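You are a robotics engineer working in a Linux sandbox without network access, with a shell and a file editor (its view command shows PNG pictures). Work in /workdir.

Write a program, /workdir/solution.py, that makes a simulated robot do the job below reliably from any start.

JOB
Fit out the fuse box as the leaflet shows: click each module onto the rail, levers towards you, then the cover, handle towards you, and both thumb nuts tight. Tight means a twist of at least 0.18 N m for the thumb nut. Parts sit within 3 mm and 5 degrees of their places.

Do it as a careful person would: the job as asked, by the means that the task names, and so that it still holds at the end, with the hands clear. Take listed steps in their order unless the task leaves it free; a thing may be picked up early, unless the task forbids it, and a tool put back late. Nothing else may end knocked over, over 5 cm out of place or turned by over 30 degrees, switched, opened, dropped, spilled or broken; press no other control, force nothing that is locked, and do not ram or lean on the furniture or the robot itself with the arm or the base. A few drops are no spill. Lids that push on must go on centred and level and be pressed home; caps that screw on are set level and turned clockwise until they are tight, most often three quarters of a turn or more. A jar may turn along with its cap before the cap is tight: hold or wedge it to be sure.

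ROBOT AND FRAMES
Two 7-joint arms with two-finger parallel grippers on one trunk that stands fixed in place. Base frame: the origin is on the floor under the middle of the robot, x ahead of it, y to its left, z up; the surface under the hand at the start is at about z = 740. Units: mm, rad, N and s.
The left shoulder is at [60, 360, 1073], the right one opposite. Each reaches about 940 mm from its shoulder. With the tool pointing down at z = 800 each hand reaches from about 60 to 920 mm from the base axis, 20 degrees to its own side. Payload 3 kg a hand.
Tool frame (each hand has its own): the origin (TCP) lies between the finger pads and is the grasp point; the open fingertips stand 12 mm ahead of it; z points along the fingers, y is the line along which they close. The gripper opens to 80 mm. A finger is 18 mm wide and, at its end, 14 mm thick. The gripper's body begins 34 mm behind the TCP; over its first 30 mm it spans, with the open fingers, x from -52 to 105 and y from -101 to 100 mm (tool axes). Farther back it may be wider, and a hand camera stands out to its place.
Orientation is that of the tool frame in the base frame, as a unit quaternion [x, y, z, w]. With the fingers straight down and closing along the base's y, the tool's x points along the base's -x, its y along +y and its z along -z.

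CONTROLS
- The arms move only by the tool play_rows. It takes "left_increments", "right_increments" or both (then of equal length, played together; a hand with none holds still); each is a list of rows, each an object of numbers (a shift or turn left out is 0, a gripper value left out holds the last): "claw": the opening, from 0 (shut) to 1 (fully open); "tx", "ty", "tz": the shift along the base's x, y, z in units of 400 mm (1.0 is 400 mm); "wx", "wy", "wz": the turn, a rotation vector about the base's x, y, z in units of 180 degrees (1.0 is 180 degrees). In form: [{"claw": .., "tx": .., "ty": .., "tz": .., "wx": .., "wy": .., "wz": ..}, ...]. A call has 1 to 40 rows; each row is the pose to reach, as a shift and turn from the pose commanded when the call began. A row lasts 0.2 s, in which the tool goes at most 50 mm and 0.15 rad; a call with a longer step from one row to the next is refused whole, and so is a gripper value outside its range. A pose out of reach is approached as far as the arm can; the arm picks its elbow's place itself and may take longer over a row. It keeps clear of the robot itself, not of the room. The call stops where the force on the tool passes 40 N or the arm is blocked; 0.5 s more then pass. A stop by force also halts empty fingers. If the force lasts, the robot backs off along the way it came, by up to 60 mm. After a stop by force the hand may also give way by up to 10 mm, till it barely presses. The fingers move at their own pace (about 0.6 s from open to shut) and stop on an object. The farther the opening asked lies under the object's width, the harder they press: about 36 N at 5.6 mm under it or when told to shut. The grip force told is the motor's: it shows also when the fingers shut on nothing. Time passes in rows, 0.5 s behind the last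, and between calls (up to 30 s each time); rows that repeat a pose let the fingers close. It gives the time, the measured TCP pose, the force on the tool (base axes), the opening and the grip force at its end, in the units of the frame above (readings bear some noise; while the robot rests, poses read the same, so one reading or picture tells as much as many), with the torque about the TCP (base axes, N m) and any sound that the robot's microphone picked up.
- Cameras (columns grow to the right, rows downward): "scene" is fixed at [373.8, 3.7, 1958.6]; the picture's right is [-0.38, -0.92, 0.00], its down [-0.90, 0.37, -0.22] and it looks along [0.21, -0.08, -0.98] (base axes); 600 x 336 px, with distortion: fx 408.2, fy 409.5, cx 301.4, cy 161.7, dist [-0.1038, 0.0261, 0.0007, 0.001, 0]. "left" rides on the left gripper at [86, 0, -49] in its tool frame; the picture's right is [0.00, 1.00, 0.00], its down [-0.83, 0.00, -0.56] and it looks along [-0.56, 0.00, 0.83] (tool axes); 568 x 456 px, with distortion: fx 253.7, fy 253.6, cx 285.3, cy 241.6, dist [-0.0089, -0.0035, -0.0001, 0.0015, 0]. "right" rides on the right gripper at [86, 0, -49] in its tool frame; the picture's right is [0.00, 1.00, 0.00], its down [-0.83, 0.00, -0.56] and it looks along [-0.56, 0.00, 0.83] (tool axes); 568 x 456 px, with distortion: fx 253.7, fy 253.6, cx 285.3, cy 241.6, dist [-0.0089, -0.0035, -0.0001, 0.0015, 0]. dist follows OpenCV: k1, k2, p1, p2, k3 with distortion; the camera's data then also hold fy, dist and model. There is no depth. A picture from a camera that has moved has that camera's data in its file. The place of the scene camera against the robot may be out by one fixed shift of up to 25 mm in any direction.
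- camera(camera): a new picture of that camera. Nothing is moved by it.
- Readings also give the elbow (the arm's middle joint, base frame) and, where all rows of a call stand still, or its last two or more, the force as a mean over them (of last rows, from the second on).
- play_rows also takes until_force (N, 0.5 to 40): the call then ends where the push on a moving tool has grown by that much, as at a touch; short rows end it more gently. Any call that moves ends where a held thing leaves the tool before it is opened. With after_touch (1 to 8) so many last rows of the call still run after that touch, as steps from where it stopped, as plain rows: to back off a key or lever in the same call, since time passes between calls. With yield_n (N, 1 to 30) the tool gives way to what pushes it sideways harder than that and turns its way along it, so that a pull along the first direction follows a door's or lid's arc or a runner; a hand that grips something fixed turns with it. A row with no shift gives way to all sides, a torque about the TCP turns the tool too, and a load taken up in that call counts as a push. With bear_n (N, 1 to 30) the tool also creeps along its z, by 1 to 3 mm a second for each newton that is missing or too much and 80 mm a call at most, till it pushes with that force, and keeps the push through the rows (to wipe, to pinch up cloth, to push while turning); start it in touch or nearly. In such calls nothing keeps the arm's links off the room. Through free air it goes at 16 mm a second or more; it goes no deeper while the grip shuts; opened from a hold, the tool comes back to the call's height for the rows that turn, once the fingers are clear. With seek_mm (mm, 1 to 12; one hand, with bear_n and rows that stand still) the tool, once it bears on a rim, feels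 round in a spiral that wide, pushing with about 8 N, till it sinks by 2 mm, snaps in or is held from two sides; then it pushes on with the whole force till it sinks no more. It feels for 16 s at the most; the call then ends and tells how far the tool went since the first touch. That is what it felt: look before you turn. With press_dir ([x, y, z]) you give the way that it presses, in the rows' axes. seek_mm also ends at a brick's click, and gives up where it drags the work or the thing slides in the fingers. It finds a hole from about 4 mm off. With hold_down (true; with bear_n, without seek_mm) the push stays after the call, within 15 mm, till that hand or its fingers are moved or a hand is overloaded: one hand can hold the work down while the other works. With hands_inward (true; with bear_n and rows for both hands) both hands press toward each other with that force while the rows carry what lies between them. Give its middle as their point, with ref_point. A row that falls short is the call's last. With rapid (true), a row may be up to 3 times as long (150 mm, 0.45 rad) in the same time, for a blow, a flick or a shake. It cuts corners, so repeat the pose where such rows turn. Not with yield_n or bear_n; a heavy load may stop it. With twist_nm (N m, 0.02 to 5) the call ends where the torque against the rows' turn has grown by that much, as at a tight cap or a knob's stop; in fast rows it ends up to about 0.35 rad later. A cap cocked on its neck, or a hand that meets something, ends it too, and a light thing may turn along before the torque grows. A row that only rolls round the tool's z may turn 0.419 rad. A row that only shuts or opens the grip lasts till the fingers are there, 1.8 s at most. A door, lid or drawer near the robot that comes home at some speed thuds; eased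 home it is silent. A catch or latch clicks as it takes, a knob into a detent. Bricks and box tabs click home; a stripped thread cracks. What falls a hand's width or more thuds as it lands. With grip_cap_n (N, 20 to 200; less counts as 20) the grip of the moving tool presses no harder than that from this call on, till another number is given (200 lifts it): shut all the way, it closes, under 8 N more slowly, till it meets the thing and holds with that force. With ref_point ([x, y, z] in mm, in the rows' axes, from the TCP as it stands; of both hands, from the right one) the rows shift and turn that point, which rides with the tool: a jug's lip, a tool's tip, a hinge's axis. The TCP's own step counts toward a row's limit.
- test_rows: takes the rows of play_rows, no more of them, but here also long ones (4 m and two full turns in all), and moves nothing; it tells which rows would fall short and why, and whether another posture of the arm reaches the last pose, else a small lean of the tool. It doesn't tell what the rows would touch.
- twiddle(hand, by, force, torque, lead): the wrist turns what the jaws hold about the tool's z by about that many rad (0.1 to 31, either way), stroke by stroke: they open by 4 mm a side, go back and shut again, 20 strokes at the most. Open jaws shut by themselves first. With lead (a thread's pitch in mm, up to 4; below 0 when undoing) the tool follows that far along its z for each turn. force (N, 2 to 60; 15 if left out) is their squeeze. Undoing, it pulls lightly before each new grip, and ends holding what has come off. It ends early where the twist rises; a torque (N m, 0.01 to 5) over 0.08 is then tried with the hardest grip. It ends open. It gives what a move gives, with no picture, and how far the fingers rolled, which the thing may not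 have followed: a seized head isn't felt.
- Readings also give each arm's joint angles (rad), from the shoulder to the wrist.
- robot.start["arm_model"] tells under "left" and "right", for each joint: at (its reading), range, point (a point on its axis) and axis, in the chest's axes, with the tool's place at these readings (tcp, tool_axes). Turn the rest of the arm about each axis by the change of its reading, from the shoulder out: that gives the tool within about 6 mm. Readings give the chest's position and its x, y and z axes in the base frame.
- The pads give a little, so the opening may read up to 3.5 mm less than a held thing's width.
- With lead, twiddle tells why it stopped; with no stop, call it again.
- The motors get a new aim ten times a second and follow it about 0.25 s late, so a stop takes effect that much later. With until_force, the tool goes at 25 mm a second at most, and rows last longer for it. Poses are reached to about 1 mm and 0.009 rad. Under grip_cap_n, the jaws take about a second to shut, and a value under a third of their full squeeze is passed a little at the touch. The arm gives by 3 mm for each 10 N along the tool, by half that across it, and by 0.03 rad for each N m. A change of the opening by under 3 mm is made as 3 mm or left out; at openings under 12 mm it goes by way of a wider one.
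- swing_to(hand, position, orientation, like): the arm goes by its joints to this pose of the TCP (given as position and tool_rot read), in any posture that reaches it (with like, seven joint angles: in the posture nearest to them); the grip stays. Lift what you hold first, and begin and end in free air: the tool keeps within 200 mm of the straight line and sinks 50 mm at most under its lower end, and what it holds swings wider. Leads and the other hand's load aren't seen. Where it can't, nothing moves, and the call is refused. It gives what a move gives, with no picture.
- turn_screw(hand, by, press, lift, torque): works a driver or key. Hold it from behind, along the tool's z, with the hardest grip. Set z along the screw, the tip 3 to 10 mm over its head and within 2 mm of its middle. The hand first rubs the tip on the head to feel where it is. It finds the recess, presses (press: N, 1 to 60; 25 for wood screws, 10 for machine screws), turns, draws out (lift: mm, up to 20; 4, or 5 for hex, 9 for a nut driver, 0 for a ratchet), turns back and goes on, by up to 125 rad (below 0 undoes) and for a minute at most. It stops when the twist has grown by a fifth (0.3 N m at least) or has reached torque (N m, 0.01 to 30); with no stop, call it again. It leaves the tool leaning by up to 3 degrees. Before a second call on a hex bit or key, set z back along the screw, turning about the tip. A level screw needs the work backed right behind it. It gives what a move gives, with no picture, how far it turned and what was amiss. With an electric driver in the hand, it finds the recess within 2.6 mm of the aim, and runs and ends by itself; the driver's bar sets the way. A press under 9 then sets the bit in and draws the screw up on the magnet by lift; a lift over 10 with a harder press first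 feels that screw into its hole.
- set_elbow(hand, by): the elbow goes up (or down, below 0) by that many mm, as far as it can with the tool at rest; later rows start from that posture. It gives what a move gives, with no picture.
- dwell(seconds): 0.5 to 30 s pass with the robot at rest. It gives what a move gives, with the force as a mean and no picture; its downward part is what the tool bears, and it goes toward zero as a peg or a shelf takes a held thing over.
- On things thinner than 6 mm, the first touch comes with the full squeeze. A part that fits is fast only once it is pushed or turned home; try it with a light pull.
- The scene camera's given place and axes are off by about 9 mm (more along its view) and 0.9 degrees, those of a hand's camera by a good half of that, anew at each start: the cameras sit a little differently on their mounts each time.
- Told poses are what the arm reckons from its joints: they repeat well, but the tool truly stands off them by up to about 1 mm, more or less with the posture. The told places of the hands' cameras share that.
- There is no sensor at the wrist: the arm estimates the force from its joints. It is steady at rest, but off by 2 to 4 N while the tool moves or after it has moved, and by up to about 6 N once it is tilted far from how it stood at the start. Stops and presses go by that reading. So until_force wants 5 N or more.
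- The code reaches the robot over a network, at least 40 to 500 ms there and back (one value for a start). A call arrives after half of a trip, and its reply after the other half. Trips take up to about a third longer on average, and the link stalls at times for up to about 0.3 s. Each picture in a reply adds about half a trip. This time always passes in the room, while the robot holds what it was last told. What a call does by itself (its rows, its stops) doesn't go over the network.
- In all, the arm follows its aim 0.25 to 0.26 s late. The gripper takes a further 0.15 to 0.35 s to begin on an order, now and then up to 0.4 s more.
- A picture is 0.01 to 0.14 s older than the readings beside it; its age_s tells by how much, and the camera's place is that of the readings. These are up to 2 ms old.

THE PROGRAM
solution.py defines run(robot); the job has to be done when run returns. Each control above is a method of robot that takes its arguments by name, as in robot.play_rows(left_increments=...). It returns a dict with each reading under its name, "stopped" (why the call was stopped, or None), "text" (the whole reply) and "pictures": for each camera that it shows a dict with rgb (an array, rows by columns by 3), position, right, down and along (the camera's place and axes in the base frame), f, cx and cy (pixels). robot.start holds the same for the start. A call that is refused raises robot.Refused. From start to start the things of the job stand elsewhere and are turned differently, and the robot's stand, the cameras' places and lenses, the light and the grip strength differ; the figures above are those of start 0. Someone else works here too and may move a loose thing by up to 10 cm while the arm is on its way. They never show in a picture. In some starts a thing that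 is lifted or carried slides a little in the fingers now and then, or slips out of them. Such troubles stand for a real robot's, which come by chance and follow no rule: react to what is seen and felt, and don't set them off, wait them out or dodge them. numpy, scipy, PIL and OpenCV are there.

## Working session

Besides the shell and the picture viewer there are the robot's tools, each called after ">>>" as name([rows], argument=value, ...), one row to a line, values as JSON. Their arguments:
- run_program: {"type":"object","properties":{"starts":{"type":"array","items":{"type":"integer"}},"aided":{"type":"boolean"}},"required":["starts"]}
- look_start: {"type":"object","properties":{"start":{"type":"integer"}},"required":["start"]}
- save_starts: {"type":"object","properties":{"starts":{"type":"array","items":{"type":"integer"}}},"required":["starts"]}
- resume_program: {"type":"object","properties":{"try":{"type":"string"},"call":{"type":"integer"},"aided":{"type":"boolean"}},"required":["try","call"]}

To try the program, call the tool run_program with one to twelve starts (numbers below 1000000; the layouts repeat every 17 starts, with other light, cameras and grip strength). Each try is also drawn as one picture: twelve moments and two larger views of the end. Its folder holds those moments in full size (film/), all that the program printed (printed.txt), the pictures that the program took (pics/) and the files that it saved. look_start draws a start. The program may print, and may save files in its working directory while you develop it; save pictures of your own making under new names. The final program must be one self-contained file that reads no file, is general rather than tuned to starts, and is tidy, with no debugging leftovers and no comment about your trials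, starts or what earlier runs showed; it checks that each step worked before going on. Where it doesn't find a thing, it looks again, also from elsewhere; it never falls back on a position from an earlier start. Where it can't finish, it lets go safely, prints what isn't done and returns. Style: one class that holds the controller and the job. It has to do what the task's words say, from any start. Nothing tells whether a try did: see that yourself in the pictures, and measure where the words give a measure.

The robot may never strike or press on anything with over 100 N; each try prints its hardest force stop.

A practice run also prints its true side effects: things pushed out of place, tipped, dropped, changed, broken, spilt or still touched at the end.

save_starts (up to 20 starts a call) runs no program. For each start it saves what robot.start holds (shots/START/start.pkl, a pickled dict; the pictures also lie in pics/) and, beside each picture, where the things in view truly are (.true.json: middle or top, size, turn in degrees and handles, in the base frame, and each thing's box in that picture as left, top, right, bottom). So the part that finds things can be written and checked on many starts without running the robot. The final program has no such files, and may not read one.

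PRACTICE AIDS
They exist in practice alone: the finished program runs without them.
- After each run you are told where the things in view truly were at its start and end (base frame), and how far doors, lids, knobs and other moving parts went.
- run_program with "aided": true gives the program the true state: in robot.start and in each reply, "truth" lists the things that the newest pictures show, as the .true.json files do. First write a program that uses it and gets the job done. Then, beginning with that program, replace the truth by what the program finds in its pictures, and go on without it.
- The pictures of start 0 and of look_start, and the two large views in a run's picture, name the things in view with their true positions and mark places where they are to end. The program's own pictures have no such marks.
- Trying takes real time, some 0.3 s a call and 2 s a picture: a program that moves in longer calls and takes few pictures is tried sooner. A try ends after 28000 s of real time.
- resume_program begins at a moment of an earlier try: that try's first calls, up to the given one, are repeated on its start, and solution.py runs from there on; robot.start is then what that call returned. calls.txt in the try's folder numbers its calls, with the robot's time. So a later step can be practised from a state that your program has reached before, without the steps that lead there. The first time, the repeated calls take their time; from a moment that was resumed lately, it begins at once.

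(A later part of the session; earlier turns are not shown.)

```bash
cd /workdir; cat src/a_head.py
```

```text
"""Fits out the fuse box: nine modules onto the rail, then the cover, then two thumb nuts.

Units are mm, N and degrees unless a name says otherwise. A pose is a 4 x 4 matrix in the
base frame. Every part is a small model of boxes and cylinders, found and measured in the
hand cameras' pictures; the same models keep the hands clear of what stands about.
"""
import itertools
from types import SimpleNamespace as Record

import cv2
import numpy as np
from numpy.linalg import inv, norm
from scipy.spatial.transform import Rotation

TABLE = 740.0
UP = np.array([0.0, 0.0, 1.0])
SIDE = {"left": 1, "right": -1}

# Module: (place along the rail, thickness).
MODULES = {
    "red": (81, 35), "grey": (45, 35), "black": (18, 17), "purple": (0, 17), "blue": (-18, 17),
    "orange": (-36, 17), "yellow": (-54, 17), "green": (-72, 17), "blank": (-90, 17),
}
# Nut: place of its stud along the case.
NUTS = {"first nut": 140, "second nut": -140}

# Colour: log(R/G) and log(B/G) with their tolerances, and the range of log brightness against the bench's.
PALETTE = {
    "table": (-0.18, 0.11, -0.13, 0.11, -1.1, 1.0), "white": (0.0, 0.11, 0.0, 0.11, -0.6, 2.0),
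    "black": (-0.03, 0.11, 0.05, 0.12, -4.0, -0.3), "wood": (0.16, 0.12, -0.29, 0.17, -1.0, 1.0),
    "steel": (0.03, 0.11, -0.02, 0.11, -0.8, 0.2), "grey": (-0.03, 0.10, 0.055, 0.07, -1.0, 0.3),
    "red": (1.15, 0.60, -0.07, 0.30, -2.0, 2.0), "purple": (0.45, 0.30, 0.68, 0.40, -2.0, 2.0),
    "blue": (-0.50, 0.35, 0.58, 0.30, -2.0, 2.0), "orange": (0.57, 0.22, -0.92, 0.55, -2.0, 2.0),
    "yellow": (0.15, 0.20, -1.55, 0.85, -2.0, 2.0), "green": (-0.73, 0.35, -0.58, 0.30, -2.0, 2.0),
    "hole": (0.0, 0.15, 0.0, 0.15, -4.0, -0.6),
}
COLOURS = list(PALETTE)


# ---------------------------------------------------------------------------- geometry

def pose(x=0.0, y=0.0, z=0.0, yaw=0.0, pitch=0.0, roll=0.0):
    """The pose at (x, y, z), turned about z, then about its own y, then about its own x."""
    return frame(Rotation.from_euler("ZYX", [yaw, pitch, roll], degrees=True).as_matrix(), [x, y, z])


def frame(axes, origin):
    out = np.eye(4)
    out[:3, :3], out[:3, 3] = axes, origin
    return out


def carry(at, points):
    """Points of a thing that stands at this pose, in the frame that the pose is given in."""
    return np.asarray(points, float) @ at[:3, :3].T + at[:3, 3]


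def nudged(at, shift, spin=(0, 0, 0)):
    """A pose shifted, and turned about its origin by a rotation vector (rad), in base axes."""
    return frame(Rotation.from_rotvec(spin).as_matrix() @ at[:3, :3], at[:3, 3] + shift)


def offset(at, start):
    """The shift and rotation vector (rad) that lead from one pose to another."""
    spin = Rotation.from_matrix(at[:3, :3] @ start[:3, :3].T).as_rotvec()
    return np.r_[at[:3, 3] - start[:3, 3], spin]


def heading(direction):
    return np.degrees(np.arctan2(direction[1], direction[0]))


def slant(direction):
    """Angle between a unit vector and straight up."""
    return np.degrees(np.arccos(np.clip(direction[2], -1, 1)))


def box(x, y, z, colour):
    """A box between these bounds; a single number stands for plus and minus itself."""
    spans = np.sort([s if np.ndim(s) else (-s, s) for s in (x, y, z)]).astype(float)
    return spans[:, 0], spans[:, 1], COLOURS.index(colour), False


def cylinder(x, y, radius, z, colour):
    return box((x - radius, x + radius), (y - radius, y + radius), z, colour)[:3] + (True,)


def shape(parts):
    low, high, colour, curved = (np.array(column) for column in zip(*parts))
    bounds = np.array([low.min(0), high.max(0)])
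    return Record(low=low, high=high, colour=colour, curved=curved, bounds=bounds, middle=bounds.mean(0),
                  corners=np.array([c for a, b in zip(low, high) for c in itertools.product(*zip(a, b))]))


def spaced(length, step, margin):
    count = max(1, round((length - 2 * margin) / step))
    return (margin + (np.arange(count) + 0.5) * (length - 2 * margin) / count) / length


def edge_samples(model, step):
    """Points on a model's edges, and the edges' directions."""
    points, tangents = [], []
    for low, high, curved in zip(model.low, model.high, model.curved):
        size = high - low
        ends = [(0, 1) if s > 0.3 else (1,) for s in size]
        if curved:
            for angle, top in itertools.product(spaced(np.pi * size[0], min(step, size[0] / 3), 0) * 2 * np.pi, ends[2]):
                points.append(low + size * [0.5 + np.cos(angle) / 2, 0.5 + np.sin(angle) / 2, top])
                tangents.append([-np.sin(angle), np.cos(angle), 0])
            continue
        for axis in np.flatnonzero(size > 4):
            for share in itertools.product(*[spaced(size[a], step, 1) if a == axis else ends[a] for a in range(3)]):
                points.append(low + size * share)
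                tangents.append(np.eye(3)[axis])
    return np.array(points), np.array(tangents)


def skin_samples(model, step):
    """Points on a model's outside in random order, their normals and their colours.
    A normal's length is the point's weight: its area, with rare colours counting for more."""
    points, normals, colours = [], [], []
    for low, high, colour, curved in zip(model.low, model.high, model.colour, model.curved):
        size = high - low
        for axis, end in itertools.product(range(3), (0, 1)):
            shares = list(itertools.product(*[[end] if a == axis else spaced(size[a], step, 0) for a in range(3)]))
            area = size.prod() / size[axis] / len(shares)
            for share in np.array(shares, float):
                normal, outward = np.eye(3)[axis] * (2 * end - 1), np.r_[2 * share[:2] - 1, 0]
                if curved:
                    share[:2] = 0.5 + outward[:2] / max(1.15, 1.15 * norm(outward)) / 2
                    normal = normal if axis == 2 else outward / norm(outward)
                point = low + size * share
                covered = ((point + 0.02 * normal > model.low) & (point + 0.02 * normal < model.high)).all(1).any()
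                if area > step ** 2 / 6 and (curved or not covered):
                    points.append(point)
                    normals.append(normal * area)
                    colours.append(colour)
    normals, colours = np.array(normals), np.array(colours)
    areas = np.bincount(colours, norm(normals, axis=1))
    normals /= np.sqrt(areas[colours] * areas.sum())[:, None]
    order = np.random.default_rng(0).permutation(len(points))
    return np.array(points)[order], normals[order], colours[order]


def slabs(low, high, origin, scales):
    """Where rays (given by their components' reciprocals) enter and leave boxes, for each axis."""
    a, b = (np.ascontiguousarray((bound - origin).T, np.float32)[..., None] * scales[:, None] for bound in (low, high))
    return np.minimum(a, b), np.maximum(a, b)


def cast(model, origin, rays):
    """The rays that meet a model: their numbers, and each hit's distance in ray lengths, colour and face."""
    scales = np.ascontiguousarray(1 / np.where(rays == 0, 1e-9, rays).T, np.float32)
    enter, leave = slabs(*model.bounds[:, None], origin, scales)
    near = np.flatnonzero(np.maximum(enter.max(0), 0) < leave.min(0))
    if not len(near):
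        return near, near, near, near
    enter, leave = slabs(model.low, model.high, origin, scales.take(near, 1))
    flat = rays[near, :2]
    for i in np.flatnonzero(model.curved):
        radius = (model.high[i, 0] - model.low[i, 0]) / 2
        away = origin[:2] - model.low[i, :2] - radius
        a, b = (flat ** 2).sum(1) + 1e-9, flat @ away
        square = b * b - a * (away @ away - radius ** 2)
        root = np.sqrt(np.maximum(square, 0))
        enter[:2, i], leave[:2, i] = np.where(square > 0, (-b - root) / a, np.inf), (root - b) / a
    hits = enter.max(0)
    hits[(hits > leave.min(0)) | (hits < 0)] = np.inf
    part, each = hits.argmin(0), np.arange(len(near))
    return near, hits[part, each], model.colour[part], enter[:, part, each].argmax(0)


def gap(model, at, other, other_at):
    """A lower bound on the distance between two models, taken as boxes; below 0 they overlap."""
    there = inv(at) @ other_at
    own, theirs = np.eye(3), there[:3, :3].T
    crossed = np.cross(own[:, None], theirs[None]).reshape(-1, 3)
    crossed = crossed[norm(crossed, axis=1) > 0.1]
    axes = np.vstack([own, theirs, crossed / norm(crossed, axis=1)[:, None]]).T
    middles = (model.low + model.high) / 2 @ axes, carry(there, (other.low + other.high) / 2) @ axes
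    radii = (model.high - model.low) / 2 @ np.abs(axes), (other.high - other.low) / 2 @ np.abs(theirs @ axes)
    return (np.abs(middles[0][:, None] - middles[1]) - radii[0][:, None] - radii[1]).max(2).min()


# ------------------------------------------------------------------------------ models

def part_model(parts, step, anchor, anchor_colour, rests):
    """A model that can be looked for. The anchor is a point inside a patch of telling colour;
    rests are the ways in which the thing can lie."""
    model = shape(parts)
    model.edges, model.skin = edge_samples(model, step / 3), skin_samples(model, step)
    model.anchor, model.anchor_colour, model.rests = np.array(anchor, float), COLOURS.index(anchor_colour), rests
    return model


def module_model(name):
    """Origin under the middle, x along the length with the lever towards -x, z up."""
    half, colour = MODULES[name][1] / 2, "white" if name == "blank" else name
    parts = [box(40, half, (6, 46), "white"), box((18, 40), half, (0, 6), "white"),
             box((-18, -40), half, (0, 6), "white"), box(22.5, half, (46, 68), colour)]
    if name != "blank":
        parts += [box((-15, -7.5), half - 2, (68, 75), colour), box((3, 19), half - 1.25, (68, 68.05), "white")]
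    rests = [pose(), pose(roll=90), pose(roll=-90), pose(pitch=90), pose(pitch=-90), pose(roll=180)]
    anchor = ((0, 0, 34), "white") if name in ("blank", "black", "grey") else ((-8, 0, 60), colour)
    return part_model(parts, 9, *anchor, rests)


def case_model():
    """Origin under the middle of the board, x away from the front, y along the rail."""
    parts = [box(92, 180, (0, 13), "wood"), box(72, 160, (13, 17.5), "white"), box(17.3, 111, (17.5, 25), "steel")]
    for s in (1, -1):
        parts += [box((69.3 * s, 72 * s), 160, (13, 65.5), "white"), box(72, (157.3 * s, 160 * s), (13, 65.5), "white"),
                  cylinder(0, 140 * s, 8, (17.5, 65.5), "white"), cylinder(0, 140 * s, 2.5, (65.5, 79), "steel"),
                  box((54, 66), (10 * s, 110 * s), (17.5, 35), "blue" if s > 0 else "green"),
                  box((56, 64), (13 * s, 107 * s), (35, 40), "wood")]
    for name, (y, thickness) in MODULES.items():
        half, colour = thickness / 2 - 2, "white" if name == "blank" else name
        parts += [box(9.7, (y - half, y + half), (25, 25.05), colour),
                  box((42.5, 51), (y - half, y + half), (17.5, 17.55), colour)]
    return part_model(parts, 16, (0, 81, 25), "red", [pose()])


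def cover_model():
    """Origin under the middle, axes as those of the case when it is on."""
    parts = [box((-58.5, -44.5), 40, (9, 29.5), "black")]
    for s in (1, -1):
        parts += [box((23.3 * s, 76.5 * s), 164.5, (6, 9), "white"), box(23.3, (100 * s, 164.5 * s), (6, 9), "white"),
                  box((73.5 * s, 76.5 * s), 164.5, (0, 6), "white"), box(76.5, (161.5 * s, 164.5 * s), (0, 6), "white"),
                  cylinder(0, 140 * s, 4, (9, 9.05), "hole")]
    return part_model(parts, 14, (-51.5, 0, 20), "black", [pose()])


def holder_model():
    parts = [box(108, 103, (0, 6), "black")]
    for x, y, half in [(-58, y, 9.5) for y in (-84, -42, 0, 42, 84)] + [(58, -75, 18.5), (58, -22, 9.5), (58, 22, 9.5), (58, 75, 18.5)]:
        for s in (1, -1):
            parts += [box((x - 44, x + 44), (y + half * s, y + (half + 3) * s), (6, 24), "black"),
                      box((x + 41 * s, x + 44 * s), (y - half, y + half), (6, 24), "black")]
    return part_model(parts, 18, (0, 0, 3), "black", [pose()])


def hand_model(opening, margin=0.0):
    """Fingers, body, camera and wrist, in the tool frame."""
    parts = [box(30, 103, (-126, -34), "white"), box((30, 108), 28, (-80, -34), "black"),
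             box((-52, -30), 25, (-95, -52), "white"), box(55, 55, (-270, -126), "white")]
    for s in (1, -1):
        pad = opening / 2
        parts += [box(9 + margin, ((pad - margin) * s, (pad + 15 + margin) * s), (-7, 12 + margin), "black"),
                  box(10.5 + margin, ((pad + 2 - margin) * s, (pad + 21 + margin) * s), (-17, -7), "white"),
                  box(10.5 + margin, ((pad + 2 - margin) * s, (pad + 27 + margin) * s), (-34, -17), "white")]
    return shape(parts)


def nut_model():
    parts = [cylinder(0, 0, 12.8, (0, 17), "black"), cylinder(0, 0, 3.2, (-0.05, 17.05), "hole")]
    return part_model(parts, 5, (0, 0, 9), "black", [pose(), pose(roll=90)])


def leaflet_model():
    """A wedge, in the axes of its sloping face, with the origin in the middle of its front edge."""
    parts = [box((0, depth), 210, (0, height), "white") for depth, height in ((25, 306), (80, 235), (140, 160))]
    return part_model(parts, 30, (2, 0, 14), "white", [pose(pitch=30)])


MODELS = {**{name: module_model(name) for name in MODULES}, **{name: nut_model() for name in NUTS},
          "case": case_model(), "cover": cover_model(), "holder": holder_model(), "leaflet": leaflet_model()}
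```

```bash
cd /workdir; cat src/b_vision.py
```

```text
# ---------------------------------------------------------------------------- pictures

def project(lens, points):
    """Pixels (column, row) of points given in the camera's frame."""
    depth = np.maximum(points[..., 2], 1.0)
    x, y = points[..., 0] / depth, points[..., 1] / depth
    k1, k2, p1, p2 = (float(k) for k in lens["dist"][:4])
    square = np.minimum(x * x + y * y, 4)
    gain = 1 + (k1 + k2 * square) * square
    return np.stack([lens["f"] * (x * gain + 2 * p1 * x * y + p2 * (square + 2 * x * x)) + lens["cx"],
                     lens["fy"] * (y * gain + 2 * p2 * x * y + p1 * (square + 2 * y * y)) + lens["cy"]], -1)


def coarse_rays(lens):
    """The rays, in the camera's frame, of every second pixel of every second row."""
    pixels = np.mgrid[:len(lens["rgb"]):2, :len(lens["rgb"][0]):2][::-1].reshape(2, -1).T.astype(float)
    matrix = np.array([[lens["f"], 0, lens["cx"]], [0, lens["fy"], lens["cy"]], [0, 0, 1]])
    flat = cv2.undistortPoints(pixels[:, None].copy(), matrix, np.array(lens["dist"], float))[:, 0]
    return np.c_[flat, np.ones(len(flat))]


def coarse_index(view, points):
    """Which of those coarse pixels show these points of the camera's frame, and whether any does."""
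    rows, columns = view.image[::2, ::2].shape[:2]
    u, v = np.moveaxis(np.rint(project(view.lens, points) / 2).astype(int), -1, 0)
    inside = (u >= 0) & (u < columns) & (v >= 0) & (v < rows) & (points[..., 2] > 20)
    return (v * columns + u) * inside, inside


def likeness(view, bench_colour):
    """How well each coarse pixel goes with each colour of the palette, from 0 to 1."""
    balance = 115 * np.array([0.82, 1, 0.87]) / bench_colour
    red, green, blue = np.log((view.image[::2, ::2].reshape(-1, 3) * balance + 8) / 123).T
    light = np.maximum(np.maximum(red, green), blue)
    out = []
    for a, a_span, b, b_span, darkest, brightest in PALETTE.values():
        hue = ((red - green - a) / a_span) ** 2 + ((blue - green - b) / b_span) ** 2
        hue = hue / (1 + 6 * np.maximum(-0.7 - light, 0) * (brightest < 0))  # the darkest pixels have no sure hue
        out.append(1 / (1 + hue ** 2) / (1 + np.exp(6 * np.maximum(darkest - light, light - brightest))))
    return np.array(out, np.float32)


def support(matches):
    """The share of a model's plainly visible edges that the pictures bear out."""
    hits = sum(np.sum(m.bold * (m.miss < m.allowed)) for m in matches)
    return hits / (sum(np.sum(m.bold) for m in matches) + 4)


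def lowest(name, at):
    return carry(at, MODELS[name].corners)[:, 2].min() if name != "leaflet" else at[2, 3]


def middle(name, at):
    return carry(at, MODELS[name].middle)


def levelled(at):
    """The pose with the axis that is nearest to upright made quite upright."""
    axis = at[:3, np.abs(at[2, :3]).argmax()]
    spin = np.cross(axis * np.sign(axis[2]), UP)
    return nudged(at, 0, spin * np.arcsin(norm(spin)) / (norm(spin) + 1e-12))


class FuseBoxJob:
    def __init__(self, robot):
        self.robot = robot
        self.readings = robot.start
        self.random = np.random.default_rng(0)
        self.where = {}  # thing: its pose
        self.mount = {}  # hand: its camera's pose against the TCP and the camera's told axes
        self.bench_colour = {}  # hand: the bench as its camera shows it
        self.bench = None  # outline of the bench top

    # ------------------------------------------------------------------------- seeing

    def view_of(self, hand, picture, readings):
        axes = Rotation.from_matrix(np.c_[picture["right"], picture["down"], picture["along"]]).as_matrix()
        tool = frame(Rotation.from_quat(readings[hand + "_tool_rot"]).as_matrix(), readings[hand + "_position"])
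        self.mount.setdefault(hand, frame(np.eye(3), (picture["position"] - tool[:3, 3]) @ axes))
        image = cv2.GaussianBlur(np.asarray(picture["rgb"], np.float32), (0, 0), 0.6)
        return Record(hand=hand, lens=picture, image=image, tool=tool, told=frame(axes, tool[:3, 3]), wobble=np.eye(4),
                      fingers=hand_model(readings[hand + "_grip_width"], 1.5), rays=None, colours=None)

    def eye(self, view):
        """The pose of the camera that took a view."""
        return view.told @ self.mount[view.hand] @ view.wobble

    def trace(self, view, rays):
        """What rays from a view's camera meet: distance in ray lengths, colour (-1: the hand) and face."""
        eye = self.eye(view)
        reach = (TABLE - 2 - eye[2, 3]) / np.minimum(rays @ eye[2, :3], -1e-3)
        colour, face = np.zeros(len(rays), int), np.zeros(len(rays), int)
        for name, at in list(self.where.items()) + [(None, view.tool)]:
            local = inv(at) @ eye
            which, far, tint, side = cast(MODELS[name] if name else view.fingers, local[:3, 3], rays @ local[:3, :3].T)
            nearer = far < reach[which]
            which = which[nearer]
            reach[which], colour[which], face[which] = far[nearer], tint[nearer] if name else -1, side[nearer]
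        return reach, colour, face

    def on_bench(self, points, margin=0.0):
        """Whether points lie over the bench top, at least this far from its edge."""
        along = np.roll(self.bench, -1, 0) - self.bench
        inward = along[:, ::-1] * [-1, 1] / norm(along, axis=1)[:, None]
        return (np.asarray(points)[..., :2] @ inward.T - (self.bench * inward).sum(1) > margin).all(-1)

    def learn_bench(self, views):
        """Takes the bench's colour in each camera, and its outline, from the first views."""
        cells = np.mgrid[150:1300:10, -1100:1100:10, TABLE:TABLE + 1][..., 0].transpose(1, 2, 0)
        ahead = (np.abs(cells[..., 0] - 600) < 250) & (np.abs(cells[..., 1]) < 500)
        shown = [coarse_index(view, carry(inv(self.eye(view)), cells)) for view in views]
        for hand in SIDE:
            pixels = np.vstack([view.image[::2, ::2].reshape(-1, 3)[index[inside & ahead]]
                                for view, (index, inside) in zip(views, shown) if view.hand == hand])
            tint = np.log(pixels + 8) @ [-1, 2, -1]
            self.bench_colour[hand] = np.median(pixels[(tint > np.percentile(tint, 60)) & (tint < np.percentile(tint, 90))], 0)
        votes = sum((likeness(view, self.bench_colour[view.hand])[0][index] - 0.4) * inside
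                    for view, (index, inside) in zip(views, shown))
        top = cv2.morphologyEx((votes > 0.2).astype(np.uint8), cv2.MORPH_OPEN, np.ones((5, 5), np.uint8))
        hull = cv2.convexHull(cells[top > 0][:, :2].astype(np.float32))
        self.bench = cv2.approxPolyDP(hull, 8, True)[:, 0].astype(float)

    def match_edges(self, view, name, span):
        """Pairs a thing's visible edges with the nearest edges of the picture, up to span pixels off."""
        points, tangents = MODELS[name].edges
        local = inv(self.eye(view)) @ self.where[name]
        seen = carry(local, points)
        pixels = project(view.lens, seen)
        along = project(view.lens, carry(local, points + tangents)) - pixels
        scale = seen[:, 2] / view.lens["f"]
        keep = np.flatnonzero((scale > 0.1) & (norm(along, axis=1) * scale > 0.25) & (pixels > 6).all(1)
                              & (pixels < np.array(view.image.shape[1::-1]) - 7).all(1))
        if len(keep) < 5:
            return None
        along = along / (norm(along, axis=1)[:, None] + 1e-9)
        across = along[:, ::-1] * [-1, 1]
        beside = np.c_[across * scale[:, None], np.zeros(len(seen))][keep]
        rays = seen[keep] + np.array([-2.2, -0.4, 0.4, 2.2])[:, None, None] * beside
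        reach, colour, face = (a.reshape(4, -1) for a in self.trace(view, rays.reshape(-1, 3)))
        surface = colour * 3 + face
        clean = ((np.abs(reach[1:3].min(0) - 1) * norm(seen[keep], axis=1) < 2.5) & (colour >= 0).all(0)
                 & (surface[0] == surface[1]) & (surface[1] != surface[2]) & (surface[2] == surface[3]))
        keep, bold = keep[clean], (colour[1] != colour[2])[clean]
        if not len(keep):
            return None
        pixels, along, across = pixels[keep], along[keep], across[keep]
        steps = np.arange(-span - 1.25, span + 1.3, 0.25)
        line = pixels[:, None] + steps[:, None] * across[:, None]
        profile = sum(cv2.remap(view.image, (line + k * along[:, None]).astype(np.float32), None, cv2.INTER_LINEAR,
                                borderMode=cv2.BORDER_REPLICATE) for k in (-1, 0, 1)) / 3
        slope = norm(profile[:, 8:] - profile[:, :-8], axis=2) * np.sqrt(30 / (profile.mean((1, 2)) + 15))[:, None]
        before, at, after, steps = slope[:, :-2], slope[:, 1:-1], slope[:, 2:], steps[5:-5]
        merit = ((at >= before) & (at > after) & (at > 4)) * np.minimum(at, 25) * np.exp(-(steps / span) ** 2)
        best = np.arange(len(keep)), merit.argmax(1)
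        bend = np.minimum(before[best] - 2 * at[best] + after[best], -1e-6)
        miss = steps[best[1]] + np.clip((before[best] - after[best]) / bend / 8, -0.25, 0.25)
        weight = (merit[best] > 0) * np.minimum(at[best], 20) / 20
        return Record(view=view, name=name, points=points[keep], target=pixels + miss[:, None] * across, across=across,
                      weight=weight, bold=bold, miss=np.where(weight > 0, np.abs(miss), np.inf), allowed=0.8 + 0.3 / scale[keep])

    def adjust(self, matches, priors, scale):
        """Least squares on edge matches, in which misses of well over scale pixels count for little.

        priors maps what is free to (expected pose, axes, six deviations along and about them): a thing
        by its name, a camera's mount by its hand, and the arm's own error in one view by that view's id."""
        slots = {key: slice(6 * i, 6 * i + 6) for i, key in enumerate(priors)}
        views = {id(m.view): m.view for m in matches}
        for _ in range(4):
            normal, gradient = np.zeros((6 * len(slots),) * 2), np.zeros(6 * len(slots))
            for m in matches:
                eye, at = self.eye(m.view), self.where[m.name]
                seen = carry(inv(eye) @ at, m.points)
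                error = ((project(m.view.lens, seen) - m.target) * m.across).sum(1)
                pull = np.c_[m.across, -(m.across * seen[:, :2]).sum(1) / seen[:, 2]] * (m.view.lens["f"] / seen[:, 2:])
                push = pull @ eye[:3, :3].T
                by_camera = -np.c_[pull, np.cross(seen, pull)]
                by_thing = np.c_[push, np.cross(m.points @ at[:3, :3].T, push)]
                blocks = [(slots[key], rows) for key, rows in
                          ((m.name, by_thing), (m.view.hand, by_camera), (id(m.view), by_camera)) if key in slots]
                weight = m.weight ** 2 / (1 + (error / scale) ** 2)
                for a, rows in blocks:
                    gradient[a] += rows.T @ (weight * error)
                    for b, columns in blocks:
                        normal[a, b] += (rows.T * weight) @ columns
            current = {**self.where, **self.mount, **{key: view.wobble for key, view in views.items()}}
            for key, (expected, axes, deviations) in priors.items():
                root = np.kron(np.eye(2), axes.T) / np.array(deviations)[:, None]
                normal[slots[key], slots[key]] += root.T @ root
                gradient[slots[key]] += root.T @ root @ offset(current.get(key, expected), expected)
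            step = -np.linalg.solve(normal, gradient)
            for key, slot in slots.items():
                moved = nudged(current.get(key, np.eye(4)), step[slot][:3], step[slot][3:])
                if key in views:
                    views[key].wobble = moved
                elif key in SIDE:
                    self.mount[key] = moved
                elif key in MODELS:
                    self.where[key] = moved

    def fit(self, views, priors, spans=(4, 3, 2)):
        """Fits whatever priors name to the edges in these views; returns the last matches."""
        for span in spans:
            matches = [m for view in views for name in priors if name in MODELS
                       for m in [self.match_edges(view, name, span)] if m]
            self.adjust(matches, priors, span / 4)
        return matches

    def loosely(self, name):
        """The prior of a thing that may lie in any way."""
        return self.where[name], np.eye(3), [5, 5, 5, 0.15, 0.15, 0.15]

    def resting(self, name, slack=0.1):
        """The prior of a thing that may have shifted, but lies as level and as high as it did."""
        return self.where[name], np.eye(3), [5, 5, slack, slack / 50, slack / 50, 0.15]

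    def evidence(self, view):
        """What each colour would explain of a view beyond the things known, and how far off those are."""
        if view.rays is None:
            view.rays, view.colours = coarse_rays(view.lens), likeness(view, self.bench_colour[view.hand])
        eye = self.eye(view)
        reach, colour, _ = self.trace(view, view.rays)
        beyond = (colour == 0) & ~self.on_bench(carry(eye, view.rays * reach[:, None]), 8)
        known = np.where(beyond, view.colours.max(0), view.colours[colour, np.arange(len(colour))])
        return Record(view=view, gain=2 * (view.colours - np.maximum(known, 0.5)), reach=reach.astype(np.float32))

    def appeal(self, name, poses, evidence, count):
        """How much of a thing's skin, at each of these poses, the pictures' colours speak for."""
        points, normals, colours = (a[:count] for a in MODELS[name].skin)
        total, shown = np.zeros(len(poses)), np.full(len(poses), 0.5)
        points, normals = points.astype(np.float32), normals.astype(np.float32)
        for each in evidence:
            local = (inv(self.eye(each.view)) @ poses).astype(np.float32)
            some = np.flatnonzero(coarse_index(each.view, local[:, :3, :3] @ MODELS[name].middle + local[:, :3, 3])[1]
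                                  | (name not in MODULES))
            axes, origin = local[some, :3, :3], local[some, :3, 3]
            seen = points @ axes.transpose(0, 2, 1) + origin[:, None]
            facing = -(np.einsum("nij,ni->nj", axes, origin) @ normals.T + (normals * points).sum(1))
            index, inside = coarse_index(each.view, seen)
            distance = norm(axes @ MODELS[name].middle + origin, axis=1)
            trust = np.minimum(1, (300 / distance) ** 2)
            weight = np.maximum(facing, 0) * inside * (trust / distance)[:, None]
            total[some] += (weight * (seen[..., 2] < each.reach[index] + 4) * each.gain[colours, index]).sum(1)
            shown[some] += inside.mean(1) * trust
        return total / shown / (norm(normals, axis=1).sum() / 4)

    def polish(self, name, at, evidence, spread):
        """Climbs from a pose to where the colours fit best, by random trials that narrow down."""
        centred = frame(np.eye(3), MODELS[name].middle)
        for narrowing in 0.82 ** np.arange(9):
            steps = self.random.normal(size=(90, 6)) * spread * narrowing
            poses = np.repeat((at @ centred)[None], len(steps), 0)
            poses[:, :3, :3] = Rotation.from_rotvec(steps[:, 3:]).as_matrix() @ at[:3, :3]
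            poses[:, :3, 3] += steps[:, :3]
            best = steps[np.argsort(-self.appeal(name, poses @ inv(centred), evidence, 400))[:8]].mean(0)
            at = nudged(at @ centred, best[:3], best[3:]) @ inv(centred)
        return at

    def proposals(self, name, evidence, near, levels):
        """Rough poses of a thing, the likeliest first, each unlike the ones before it."""
        model = MODELS[name]
        cells = np.mgrid[200:1200:7, -1000:1000:7].reshape(2, -1).T
        cells = cells[self.on_bench(cells) & (True if near is None else norm(cells - near[:2], axis=1) < 220)]
        turns = np.array([pose(yaw=yaw) for yaw in range(0, 360, 15)])
        starts, gains = [], []
        for rest, level in itertools.product(model.rests, levels):
            height = TABLE + level - lowest(name, rest) + carry(rest, model.anchor)[2]
            spots = np.c_[cells, np.full(len(cells), height)]
            total, shown = 0, 0.5
            for each in evidence:
                seen = carry(inv(self.eye(each.view)), spots)
                index, inside = coarse_index(each.view, seen)
                inside &= seen[:, 2] < each.reach[index] + 15
                total, shown = total + inside * np.maximum(each.gain[model.anchor_colour, index], -0.5), shown + inside
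            gain = total / shown
            for i in np.argsort(-gain)[:900]:
                starts.append(frame(rest[:3, :3], spots[i] - carry(rest, model.anchor)))
                gains.append(gain[i])
        likely = np.flatnonzero(np.array(gains) > 0.5 * max(gains, default=0))
        if not len(likely):
            return
        starts = np.array(starts)[self.random.permutation(likely)[:900]]
        anchors = starts[:, :3, :3] @ model.anchor + starts[:, :3, 3]
        poses = np.repeat(starts[:, None], len(turns), 1)
        poses[..., :3, :3] = turns[:, :3, :3] @ poses[..., :3, :3]
        poses[..., :3, 3] = anchors[:, None] - poses[..., :3, :3] @ model.anchor
        poses = poses.reshape(-1, 4, 4)
        for count, kept in ((40, 1500), (400, 400)):
            poses = poses[np.argsort(-self.appeal(name, poses, evidence, count))[:kept]]
        taken = []
        while len(poses):
            yield poses[0]
            taken.append(middle(name, poses[0]))
            places = poses[:, :3] @ np.r_[model.middle, 1]
            turned = poses[:, :3, 2 if name in MODULES else 0] @ poses[0, :3, 2 if name in MODULES else 0] < 0.8
            turned |= np.abs(poses[:, :3, 0] @ poses[0, :3, 0]) < 0.8
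            crowded = (norm(places[:, None] - taken, axis=2) < 45).sum(1) >= 4
            poses = poses[(turned | (norm(places - taken[-1], axis=1) > 20)) & ~crowded]

    def settle(self, name, views):
        """Fits a thing freely; if it then lies nearly flat, fits it as lying quite flat. Returns the support."""
        matches = self.fit(views, {name: self.loosely(name)}, (4, 3, 2, 2))
        flat = levelled(self.where[name])
        if name != "leaflet" and norm(offset(flat, self.where[name])[3:]) < (0.4 if name in NUTS else 0.045):
            height = lowest(name, flat) - TABLE
            self.where[name] = nudged(flat, -height * UP * (abs(height) < 3))
            matches = self.fit(views, {name: self.resting(name, 0.1 if abs(height) < 3 else 0.3)}, (2, 2))
        return support(matches)

    def judge(self, name, evidence):
        """Settles a thing as it is noted, a module also with its lever the other way; keeps the better."""
        edges = self.settle(name, [each.view for each in evidence])
        ways = [self.where[name]] + ([self.where[name] @ pose(yaw=180)] if name in MODULES else [])
        colours = self.appeal(name, np.array(ways), evidence, 2000)
        if colours.argmax():
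            self.where[name] = ways[1]
            edges = self.settle(name, [each.view for each in evidence])
        return Record(at=self.where.pop(name), edges=edges, colours=colours.max())

    def search(self, name, views, near=None, levels=(0,), enough=0.65):
        """Looks for a thing in these views and notes its pose. Returns whether it is there."""
        self.where.pop(name, None)
        evidence = [self.evidence(view) for view in views]
        tilt = 0.1 if name in MODULES else 0.0
        spread = [7, 7, 30 * tilt, tilt, tilt, 0.12] if name != "leaflet" else [10, 40, 0, 0, 0, 0.05]
        found = []
        for rough in itertools.islice(self.proposals(name, evidence, near, levels), 8):
            corners = carry(rough, MODELS[name].corners)
            close = sorted(evidence, key=lambda each: norm(self.eye(each.view)[:3, 3] - corners.mean(0)))
            close = [each for each in close if coarse_index(each.view, carry(inv(self.eye(each.view)), corners))[1].mean() > 0.3][:6]
            self.where[name] = self.polish(name, rough, close, spread)
            found.append(self.judge(name, close))
            if DEBUG: f = found[-1]; print("      cand", name, round(f.edges, 2), round(f.colours, 2), f.at[:3, 3], f.at[2, :3], round(heading(f.at[:3, 0])))
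            if len(found) >= 2 and max(f.edges for f in found) > 0.8:
                break
        found = [f for f in found if f.edges > enough and f.colours > -0.05]
        if found:
            self.where[name] = max(found, key=lambda f: f.edges + f.colours / 2).at
        return bool(found)

    def calibrate(self, views):
        """Finds the case in each view by itself, then the camera mounts with which all views agree."""
        evidence = [self.evidence(view) for view in views]
        rough = next(self.proposals("case", evidence, None, (0,)), None)
        if rough is None:
            return False
        rough = self.polish("case", rough, evidence, [8, 8, 0, 0, 0, 0.1])
        matches = []
        for each in evidence:
            if coarse_index(each.view, carry(inv(self.eye(each.view)) @ rough, MODELS["case"].corners))[1].mean() > 0.4:
                self.where["case"] = self.polish("case", rough, [each], [6, 6, 5, 0, 0, 0.02])
                own = self.fit([each.view], {"case": (self.where["case"], np.eye(3), [5, 5, 5, 0.01, 0.01, 0.05])}, (6, 4, 3, 2))
                if DEBUG: print("   cal", each.view.hand, round(support(own), 2), self.where["case"][:3, 3])
                matches += own if support(own) > 0.6 else []
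        self.where["case"] = rough
        priors = {"case": self.resting("case"), **self.mount_priors()}
        for scale in (30, 3, 1):
            self.adjust(matches, priors, scale)
        matches = self.fit(views, priors, (3, 2))
        if all(support([m for m in matches if m.view.hand == hand]) > 0.55 for hand in SIDE):
            return True
        del self.where["case"]
        return False

    def mount_priors(self):
        return {hand: (at, np.eye(3), [10, 10, 10, 0.02, 0.02, 0.02]) for hand, at in self.mount.items()}

    def refine_mounts(self, views):
        """Fits the mounts once more, together with all that is known and each view's small error of the arm."""
        priors = {name: self.resting(name, 0.05 if abs(lowest(name, at) - TABLE) < 0.5 else 1.0)
                  for name, at in self.where.items() if name in (*MODULES, "case", "cover")}
        priors.update({id(view): (np.eye(4), np.eye(3), [0.08] * 3 + [0.0002] * 3) for view in views})
        self.fit(views, {**priors, **self.mount_priors()}, (3, 2, 2))
```

```bash
cd /workdir; cat dev/off.py dev/t5.py dev/t7.py dev/base.py
```

```text
import sys,pickle,glob,time,numpy as np,cv2
np.set_printoptions(precision=2,suppress=True,linewidth=220)
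def build(files):
    src=''.join(open('/workdir/src/'+f).read() for f in files); g={}; exec(compile(src,'sol','exec'),g); return g
class Fake:
    class Refused(Exception): pass
    def __init__(s,start): s.start=start
def folder(k): return glob.glob(f'/workdir/runs/00[89]_start{k}/')[0]
def pics(k): return [pickle.load(open(p,'rb')) for p in sorted(glob.glob(folder(k)+'p0*.pkl'))]
def handof(d): return 'left' if np.linalg.norm(np.array(d['position'])-d['state']['left_position'])<150 else 'right'
def truthposes(g,truths):
    T={}
    for t in truths: T[t['name']+(str(round(t['centre'][0]/5)) if 'nut' in t['name'] else '')]=t
    pose=g['pose']; W={}; nuts=list(g['NUTS'])
    for n,t in T.items():
        x,y,z=t['centre']; yaw=t['yaw']+90
        if 'case' in n: W['case']=pose(x,y,740,yaw)
        elif 'cover' in n: W['cover']=pose(x,y,t['foot_top_z'][0],yaw)
        elif 'holder' in n: W['holder']=pose(x,y,740,yaw)
        elif 'leaflet' in n: W['leaflet']=pose(x,y,740,yaw)@pose(-96,0,0,pitch=20)
        elif 'nut' in n:
            if nuts: W[nuts.pop(0)]=pose(x,y,t['foot_top_z'][0])
        else:
            k=n.split()[0]; h=34 if k=='blank' else 37.5
            if t['tilt']<20: W[k]=pose(x,y,z-h,yaw)
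            else: W[k]=[pose(x,y,z,t['yaw']+s*r,0,r)@pose(0,0,-h) for r in (90,-90) for s in (1,-1)]
    return W
def draw(g,J,v,names=None,scale=2,rot=True):
    im=cv2.resize(np.asarray(v.lens['rgb'])[:,:,::-1].copy(),None,fx=scale,fy=scale,interpolation=cv2.INTER_CUBIC)
    for n in names or J.where:
        m=J.match_edges(v,n,2)
        if m is None: continue
        uv=g['project'](v.lens,g['carry'](np.linalg.inv(J.eye(v))@J.where[n],m.points))
        for u,e in zip(uv,m.miss): cv2.circle(im,tuple(int(x) for x in np.round((u+.5)*scale-.5)),1,(0,255,255) if e<1 else (0,0,255),-1)
    return cv2.rotate(im,cv2.ROTATE_180) if rot else im
from off import *
g=build(['a_head.py','b_vision.py']); globals().update({k:v for k,v in g.items() if not k.startswith('__')})
import os; g['DEBUG']=int(os.environ.get('D',0))
for k in map(int,sys.argv[1:]):
    t0=time.time(); P=pics(k); J=FuseBoxJob(Fake({})); V=[J.view_of(handof(d),d,d['state']) for d in P]
    G,_,_=pickle.load(open(f'/tmp/gt{k}.pkl','rb'))
    J.learn_bench(V); ok=J.calibrate(V); m0=dict(J.mount); t1=time.time()
    if g['DEBUG']: print(J.bench,J.bench_colour)
    J.search('leaflet',V); J.search('holder',V,enough=0.2)
    miss=[n for n in ['cover','red','purple','blue','orange','yellow','green','grey','blank','black',*NUTS] if not J.search(n,V)]
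    J.search('holder',V,enough=0.2); miss1=miss; miss=[n for n in miss if not J.search(n,V)]
    t2=time.time(); J.refine_mounts(V)
    err={}
    for n,a in J.where.items():
        if n in NUTS: e=min(norm(a[:3,3]-G[q][:3,3]) for q in NUTS); r=slant(a[:3,2])
        else:
            e=norm(middle(n,a)-middle(n,G[n])); r=np.degrees(norm(offset(a,G[n])[3:]))
            if n=='blank': r=min(r,np.degrees(norm(offset(a@pose(yaw=180),G[n])[3:])))
        if e>(1.5 if n!='leaflet' else 10) or r>2: err[n]=(round(float(e),1),round(float(r)))
    print(k,ok,'missing',miss1,miss,'err',err,'mount chg',[offset(J.mount[h],m0[h])[:3] for h in SIDE],'t',round(t1-t0),round(t2-t1),round(time.time()-t2),flush=True)
    pickle.dump((J.where,J.mount,J.bench,J.bench_colour),open(f'/tmp/est{k}.pkl','wb'))
cv2.imwrite('/tmp/a.png',np.vstack([np.hstack([draw(g,J,V[i],scale=1.7) for i in r]) for r in ((0,2),(5,6))]))
from off import *
g=build(['a_head.py','b_vision.py']); globals().update({k:v for k,v in g.items() if not k.startswith('__')}); g['DEBUG']=1
k=int(sys.argv[1]);P=pics(k); J=FuseBoxJob(Fake({})); V=[J.view_of(handof(d),d,d['state']) for d in P]
G,_,_=pickle.load(open(f'/tmp/gt{k}.pkl','rb')); J.where,J.mount,J.bench,J.bench_colour=pickle.load(open(f'/tmp/est{k}.pkl','rb'))
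E=[J.evidence(v) for v in V]
for n in G:
    if n not in J.where:
        print(n,G[n][:3,3],J.appeal(n,G[n][None],E,400)); J.where[n]=G[n]; f=J.judge(n,E); print(f.edges,f.colours)
c=COLOURS.index(sys.argv[2])
ims=[np.vstack([cv2.rotate(x,cv2.ROTATE_180) for x in (E[i].view.image[...,::-1].astype(np.uint8),cv2.resize(np.repeat(((E[i].gain[c].reshape(228,284,1)+2)*85).astype(np.uint8),3,2),None,fx=2,fy=2,interpolation=0))]) for i in map(int,sys.argv[3:])]
cv2.imwrite('/tmp/a.png',np.hstack(ims))
import numpy as np, cv2, pickle, json
from scipy.spatial.transform import Rotation as Rot
DOWN=np.diag([-1.,1,-1])
def rz(a): return Rot.from_euler('z',a,degrees=True).as_matrix()
def ry(a): return Rot.from_euler('y',a,degrees=True).as_matrix()
def rx(a): return Rot.from_euler('x',a,degrees=True).as_matrix()
CAMP=np.array([86,0,-49.]); CAML=np.array([-0.5625,0,0.8268])
class B:
    def __init__(s,robot):
        s.r=robot; s.st=robot.start; s.n=0; s.truth={}
        s.upd(robot.start)
    def upd(s,r):
        if 'left_position' in r: s.st=r
        t=r.get('truth')
        if t:
            s.rawtruth=t
        return r
    def pose(s,h): return np.array(s.st[h+'_position'],float), Rot.from_quat(s.st[h+'_tool_rot']).as_matrix()
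    def rows(s,h,p,R,claw=None,step=45,ang=0.14,hold=0):
        p0,R0=s.pose(h)
        d=np.array(p,float)-p0; w=Rot.from_matrix(R@R0.T).as_rotvec()
        n=int(max(1,np.ceil(np.linalg.norm(d)/step),np.ceil(np.linalg.norm(w)/ang)))
        out=[]
        for i in list(range(1,n+1))+[n]*hold:
            f=i/n
            row=dict(zip(['tx','ty','tz','wx','wy','wz'],[float(x) for x in np.r_[d*f/400,w*f/np.pi]]))
            if claw is not None: row['claw']=claw/80
            out.append(row)
        return out
    def move(s,h,p=None,R=None,claw=None,step=45,ang=0.14,hold=0,quiet=False,**kw):
        p0,R0=s.pose(h)
        p=p0 if p is None else np.array(p,float); R=R0 if R is None else R
        rows=s.rows(h,p,R,claw,step,ang,hold)
        if len(rows)>40:
            w=Rot.from_matrix(R@R0.T).as_rotvec()
            s.move(h,(p+p0)/2,Rot.from_rotvec(w/2).as_matrix()@R0,claw,step,ang,0,quiet,**kw)
            return s.move(h,p,R,claw,step,ang,hold,quiet,**kw)
        r=s.upd(s.r.play_rows(**{h+'_increments':rows},**kw))
        p1,R1=s.pose(h)
        if not quiet:
            print(h,'->',np.round(p,1),'err',np.round(p1-p,1),np.round(np.degrees(Rot.from_matrix(R1@R.T).as_rotvec()),2),'F',r[h+'_force'],'M',r[h+'_moment'],'w',r[h+'_grip_width'],r[h+'_finger_force'],'stop',r['stopped'], s.extra(r))
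        return r
    def extra(s,r):
        return [l for l in r['text'].split('\n') if not l.startswith(('left_','right_','chest','time_s','truth'))]
    def pic(s,cam,name=None):
        r=s.upd(s.r.camera(camera=cam))
        p=r['pictures'][cam]
        d=dict(p); d['state']={k:v for k,v in s.st.items() if k.startswith(('left','right'))}; d['truth']=r.get('truth')
        s.n+=1
        pickle.dump(d,open(f'p{s.n:03d}_{name or cam}.pkl','wb'))
        return p
    def look(s,h,target,dist,R,name=None):
        p=np.array(target,float)-R@CAML*dist-R@CAMP
        s.move(h,p,R); return s.pic(h,name)
B.extra=lambda s,r:[l[:500] for l in r['text'].split('\n') if not l.startswith(('left_','right_','chest','time_s','truth','left joints','right joints'))]
def _tr(s,name,cam='scene'):
    r=s.upd(s.r.camera(camera=cam))
    out=[t for t in r['truth'] if name in t['name']]
    print('   TRUTH',[(t['name'],t['centre'],t['yaw'],t['tilt'],t['foot_top_z']) for t in out]); return out
B.tr=_tr
def _still(s,h,n=5,claw=None,**kw):
    row={'tx':0.0}
    if claw is not None: row['claw']=claw/80
    r=s.upd(s.r.play_rows(**{h+'_increments':[row]*n},**kw))
    print(h,'still',kw,r[h+'_position'],r[h+'_tool_rot'],'F',r[h+'_force'],'M',r[h+'_moment'],'w',r[h+'_grip_width'],r[h+'_finger_force'],'stop',r['stopped'],'t',r['time_s'],s.extra(r)); return r
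B.still=_still
def _rel(s,h,d,n=1,hold=3,w=(0,0,0),claw=None,**kw):
    rows=[]
    for i in list(range(1,n+1))+[n]*hold:
        rows.append(dict(zip(['tx','ty','tz','wx','wy','wz'],[float(x) for x in np.r_[np.array(d)*i/n/400,np.array(w)*i/n/180]])))
        if claw is not None: rows[-1]['claw']=claw/80
    r=s.upd(s.r.play_rows(**{h+'_increments':rows},**kw))
    print(h,'rel',d,kw,r[h+'_position'],r[h+'_tool_rot'],'F',r[h+'_force'],'M',r[h+'_moment'],'w',r[h+'_grip_width'],'t',r['time_s'],s.extra(r)); return r
B.rel=_rel
```

```bash
cd /workdir; ls start0/pics runs/008_start17 runs/010_start27 runs/007_start0 shots/0; cat dev/e6.py; cat dev/e4.py
```

```text
runs/007_start0:
calls.txt
film
film.png
p001_pre.pkl
p002_held.pkl
p003_held.pkl
p004_over.pkl
p005_over.pkl
p006_in.pkl
p007_pre.pkl
p008_held.pkl
p009_over.pkl
p010_done.pkl
p011_pre.pkl
p012_held.pkl
p013_over.pkl
p014_done.pkl
pics
printed.txt
solution.py

runs/008_start17:
calls.txt
film
film.png
p001_sv_left.pkl
p002_sv_left.pkl
p003_sv_left.pkl
p004_sv_left.pkl
p005_sv_left.pkl
p006_sv_left.pkl
p007_sv_left.pkl
p008_sv_right.pkl
p009_sv_right.pkl
p010_sv_right.pkl
p011_sv_right.pkl
p012_sv_right.pkl
p013_sv_right.pkl
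p014_sv_right.pkl
pics
printed.txt
solution.py
start.pkl

runs/010_start27:
calls.txt
film
film.png
p001_above.pkl
p002_pre.pkl
p003_at.pkl
p004_held.pkl
p005_turned.pkl
p006_scene.pkl
p007_scene.pkl
p008_released.pkl
p009_after.pkl
p010_above.pkl
p011_pre.pkl
p012_at.pkl
p013_held.pkl
p014_turned.pkl
p015_scene.pkl
p016_scene.pkl
p017_released.pkl
p018_after.pkl
pics
printed.txt
solution.py

shots/0:
pics
start.pkl

start0/pics:
000_left.json
000_left.png
000_right.json
000_right.png
000_scene.json
000_scene.png
def frame(z,x):
    z=np.array(z,float); x=np.array(x,float); return np.c_[x,np.cross(z,x),z]
def path(b,h,poses):
    p0,R0=b.pose(h); rows=[]
    for p,R in poses:
        rows.append(dict(zip(['tx','ty','tz','wx','wy','wz'],[float(x) for x in np.r_[(np.array(p)-p0)/400,Rot.from_matrix(R@R0.T).as_rotvec()/np.pi]])))
    return rows
def run(robot):
    import time
    b=B(robot); Z=np.array([0,0,1.])
    T={t['name']:t for t in robot.start['truth']}
    b.move('right',[400,-560,1050],DOWN,quiet=True)
    h='left'
    b.move(h,[500,250,1000],DOWN,quiet=True)
    first=True
    for poses in ([([900,100,800],DOWN)],[([600,-150,820],rz(90)@DOWN)],[([600,-150,820],rz(-90)@DOWN)],[([500,250,900],rz(130)@DOWN)]):
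        r=robot.test_rows(left_increments=path(b,h,poses)); print({k:v for k,v in r.items() if k!='truth' and not k.startswith(('left','right','chest'))})
    for spot in ((480,250),(480,50),(400,150),(600,-50)):
        for da in (-135,-90,-45,45,90,135,180,0):
            d=rz(da)@[1,0,0]; a=np.radians(12); yaw=(da-180+229)%360-229
            if yaw>100: continue
            ps=[([*spot,900],rz(yaw*f)@DOWN) for f in (.33,.66,1)]
            for t in (30,60,78):
                t=np.radians(t); ps.append(([*spot,880],frame(np.sin(t)*d-np.cos(t)*Z,np.cos(t)*d+np.sin(t)*Z)))
            ps.append(([*spot,798],ps[-1][1]))
            t0=time.time(); r=robot.test_rows(left_increments=path(b,h,ps)); print(spot,da,[l[:260] for l in b.extra(r)],round(time.time()-t0,2))
    for name,w,hh,al,spot in (('grey',35,37.5,15,(450,330)),('blank',17,34,10,(430,200))):
        b.move(h,[480,250,1000],DOWN,claw=62)
        t=b.tr(name,'left')[0]
        n=rz(t['yaw']+180)@[1,0,0]; c=np.array(t['centre'],float); a=np.radians(al)
        p=c+n*(58.5-hh); p[2]=740+max(w/2+2,15)
        yaw=(t['yaw']+229)%360-229
        b.move(h,[p[0],p[1],900],rz(yaw/2)@DOWN); b.move(h,[p[0],p[1],900],rz(yaw)@DOWN); b.pic(h,'above')
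        R=frame(-np.cos(a)*Z-np.sin(a)*n,np.cos(a)*n-np.sin(a)*Z)
        b.move(h,p-R[:,2]*50,R); b.pic(h,'pre'); b.move(h,p,R,step=10,until_force=8); b.pic(h,'at')
        b.still(h,2,claw=0); b.pic(h,'held')
        b.move(h,p+[0,0,130],R)
        b.move(h,[*spot,900],rz((yaw+90)/2)@DOWN); b.move(h,[*spot,900],rz(90)@DOWN)
        d=np.array([0,-1.,0]); R=frame(np.cos(a)*d-np.sin(a)*Z,np.cos(a)*Z+np.sin(a)*d)
        b.move(h,[*spot,880],R); print(b.st['left_joint angles'],b.st['left_elbow']); b.pic(h,'turned'); b.pic('scene'); b.tr(name,'left')
        b.move(h,[*spot,815],R); b.move(h,[*spot,790],R,step=4,until_force=6); print(b.st['left_joint angles'],b.st['left_elbow']); b.tr(name,'left'); b.pic('scene')
        b.still(h,4,claw=62); b.tr(name,'left'); b.pic(h,'released')
        p,_=b.pose(h); b.move(h,p-R[:,2]*45+[0,0,10],R); b.move(h,p-R[:,2]*45+[0,0,130],R); b.move(h,[*spot,950],rz(90)@DOWN); b.tr(name,'left'); b.pic(h,'after')
def run(robot):
    b=B(robot)
    T={t['name']:t for t in robot.start['truth']}
    c=np.array(T['fuse box case']['centre'])
    b.move('left',[500,450,1050],DOWN)
    h='right'
    cv=T['fuse box cover']; yaw=cv['yaw']+90
    R=rz(yaw+90)@DOWN; g=np.array(cv['centre'])+rz(yaw)@[-51.5,0,0]
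    b.move(h,[g[0],g[1],900],R,claw=40,quiet=True)
    b.move(h,[g[0],g[1],800],R); b.pic(h,'pre')
    b.move(h,[g[0],g[1],763],R,step=10)
    b.still(h,6,claw=0); b.pic(h,'held')
    b.move(h,[g[0],g[1],790],R,step=10); b.pic(h,'held'); b.tr('cover',h)
    b.move(h,[g[0],g[1],900],R,step=25); b.tr('cover',h)
    R=rz(90)@DOWN; x,y=c[0]-51.5,c[1]
    b.move(h,[x,y,900],R,step=25); b.pic(h,'over'); b.tr('cover',h)
    b.move(h,[x,y,850],R,step=20); b.pic(h,'over')
    b.move(h,[x,y,805],R,step=3,until_force=8); b.tr('cover',h)
    b.still(h,8,bear_n=10,yield_n=2); b.pic(h,'in'); b.tr('cover',h)
    b.still(h,4,claw=30)
    b.move(h,[x,y,900],R,step=25); b.tr('cover',h)
    for n,s in zip([t for t in robot.start['truth'] if t['name']=='thumb nut'],(-1,1)):
        m=np.array(n['centre']); R=DOWN
        b.move(h,[m[0],m[1],900],R,claw=45,quiet=True)
        b.move(h,[m[0],m[1],790],R); b.pic(h,'pre')
        b.move(h,[m[0],m[1],755],R,step=10)
        b.still(h,6,claw=0)
        b.move(h,[m[0],m[1],880],R,step=25); b.pic(h,'held')
        x,y=c[0],c[1]+s*140
        b.move(h,[x,y,880],R); b.move(h,[x,y,842],R,step=15); b.pic(h,'over')
        b.move(h,[x,y,815],R,step=2,until_force=6); b.tr('nut',h)
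        b.still(h,8,bear_n=6); b.tr('nut',h)
        for k in range(4):
            r=b.upd(robot.twiddle(hand=h,by=12.0,force=15,torque=0.25,lead=1.0))
            print('tw',r[h+'_position'],r[h+'_tool_rot'],r[h+'_force'],r[h+'_moment'],r[h+'_grip_width'],r['time_s'],r['stopped'],b.extra(r)); b.tr('nut',h)
            if 'twist' in r['text'] or 'tight' in r['text']: break
        b.pic(h,'done')
        b.still(h,4,claw=45)
        b.move(h,[x,y,900],None,step=25)
```

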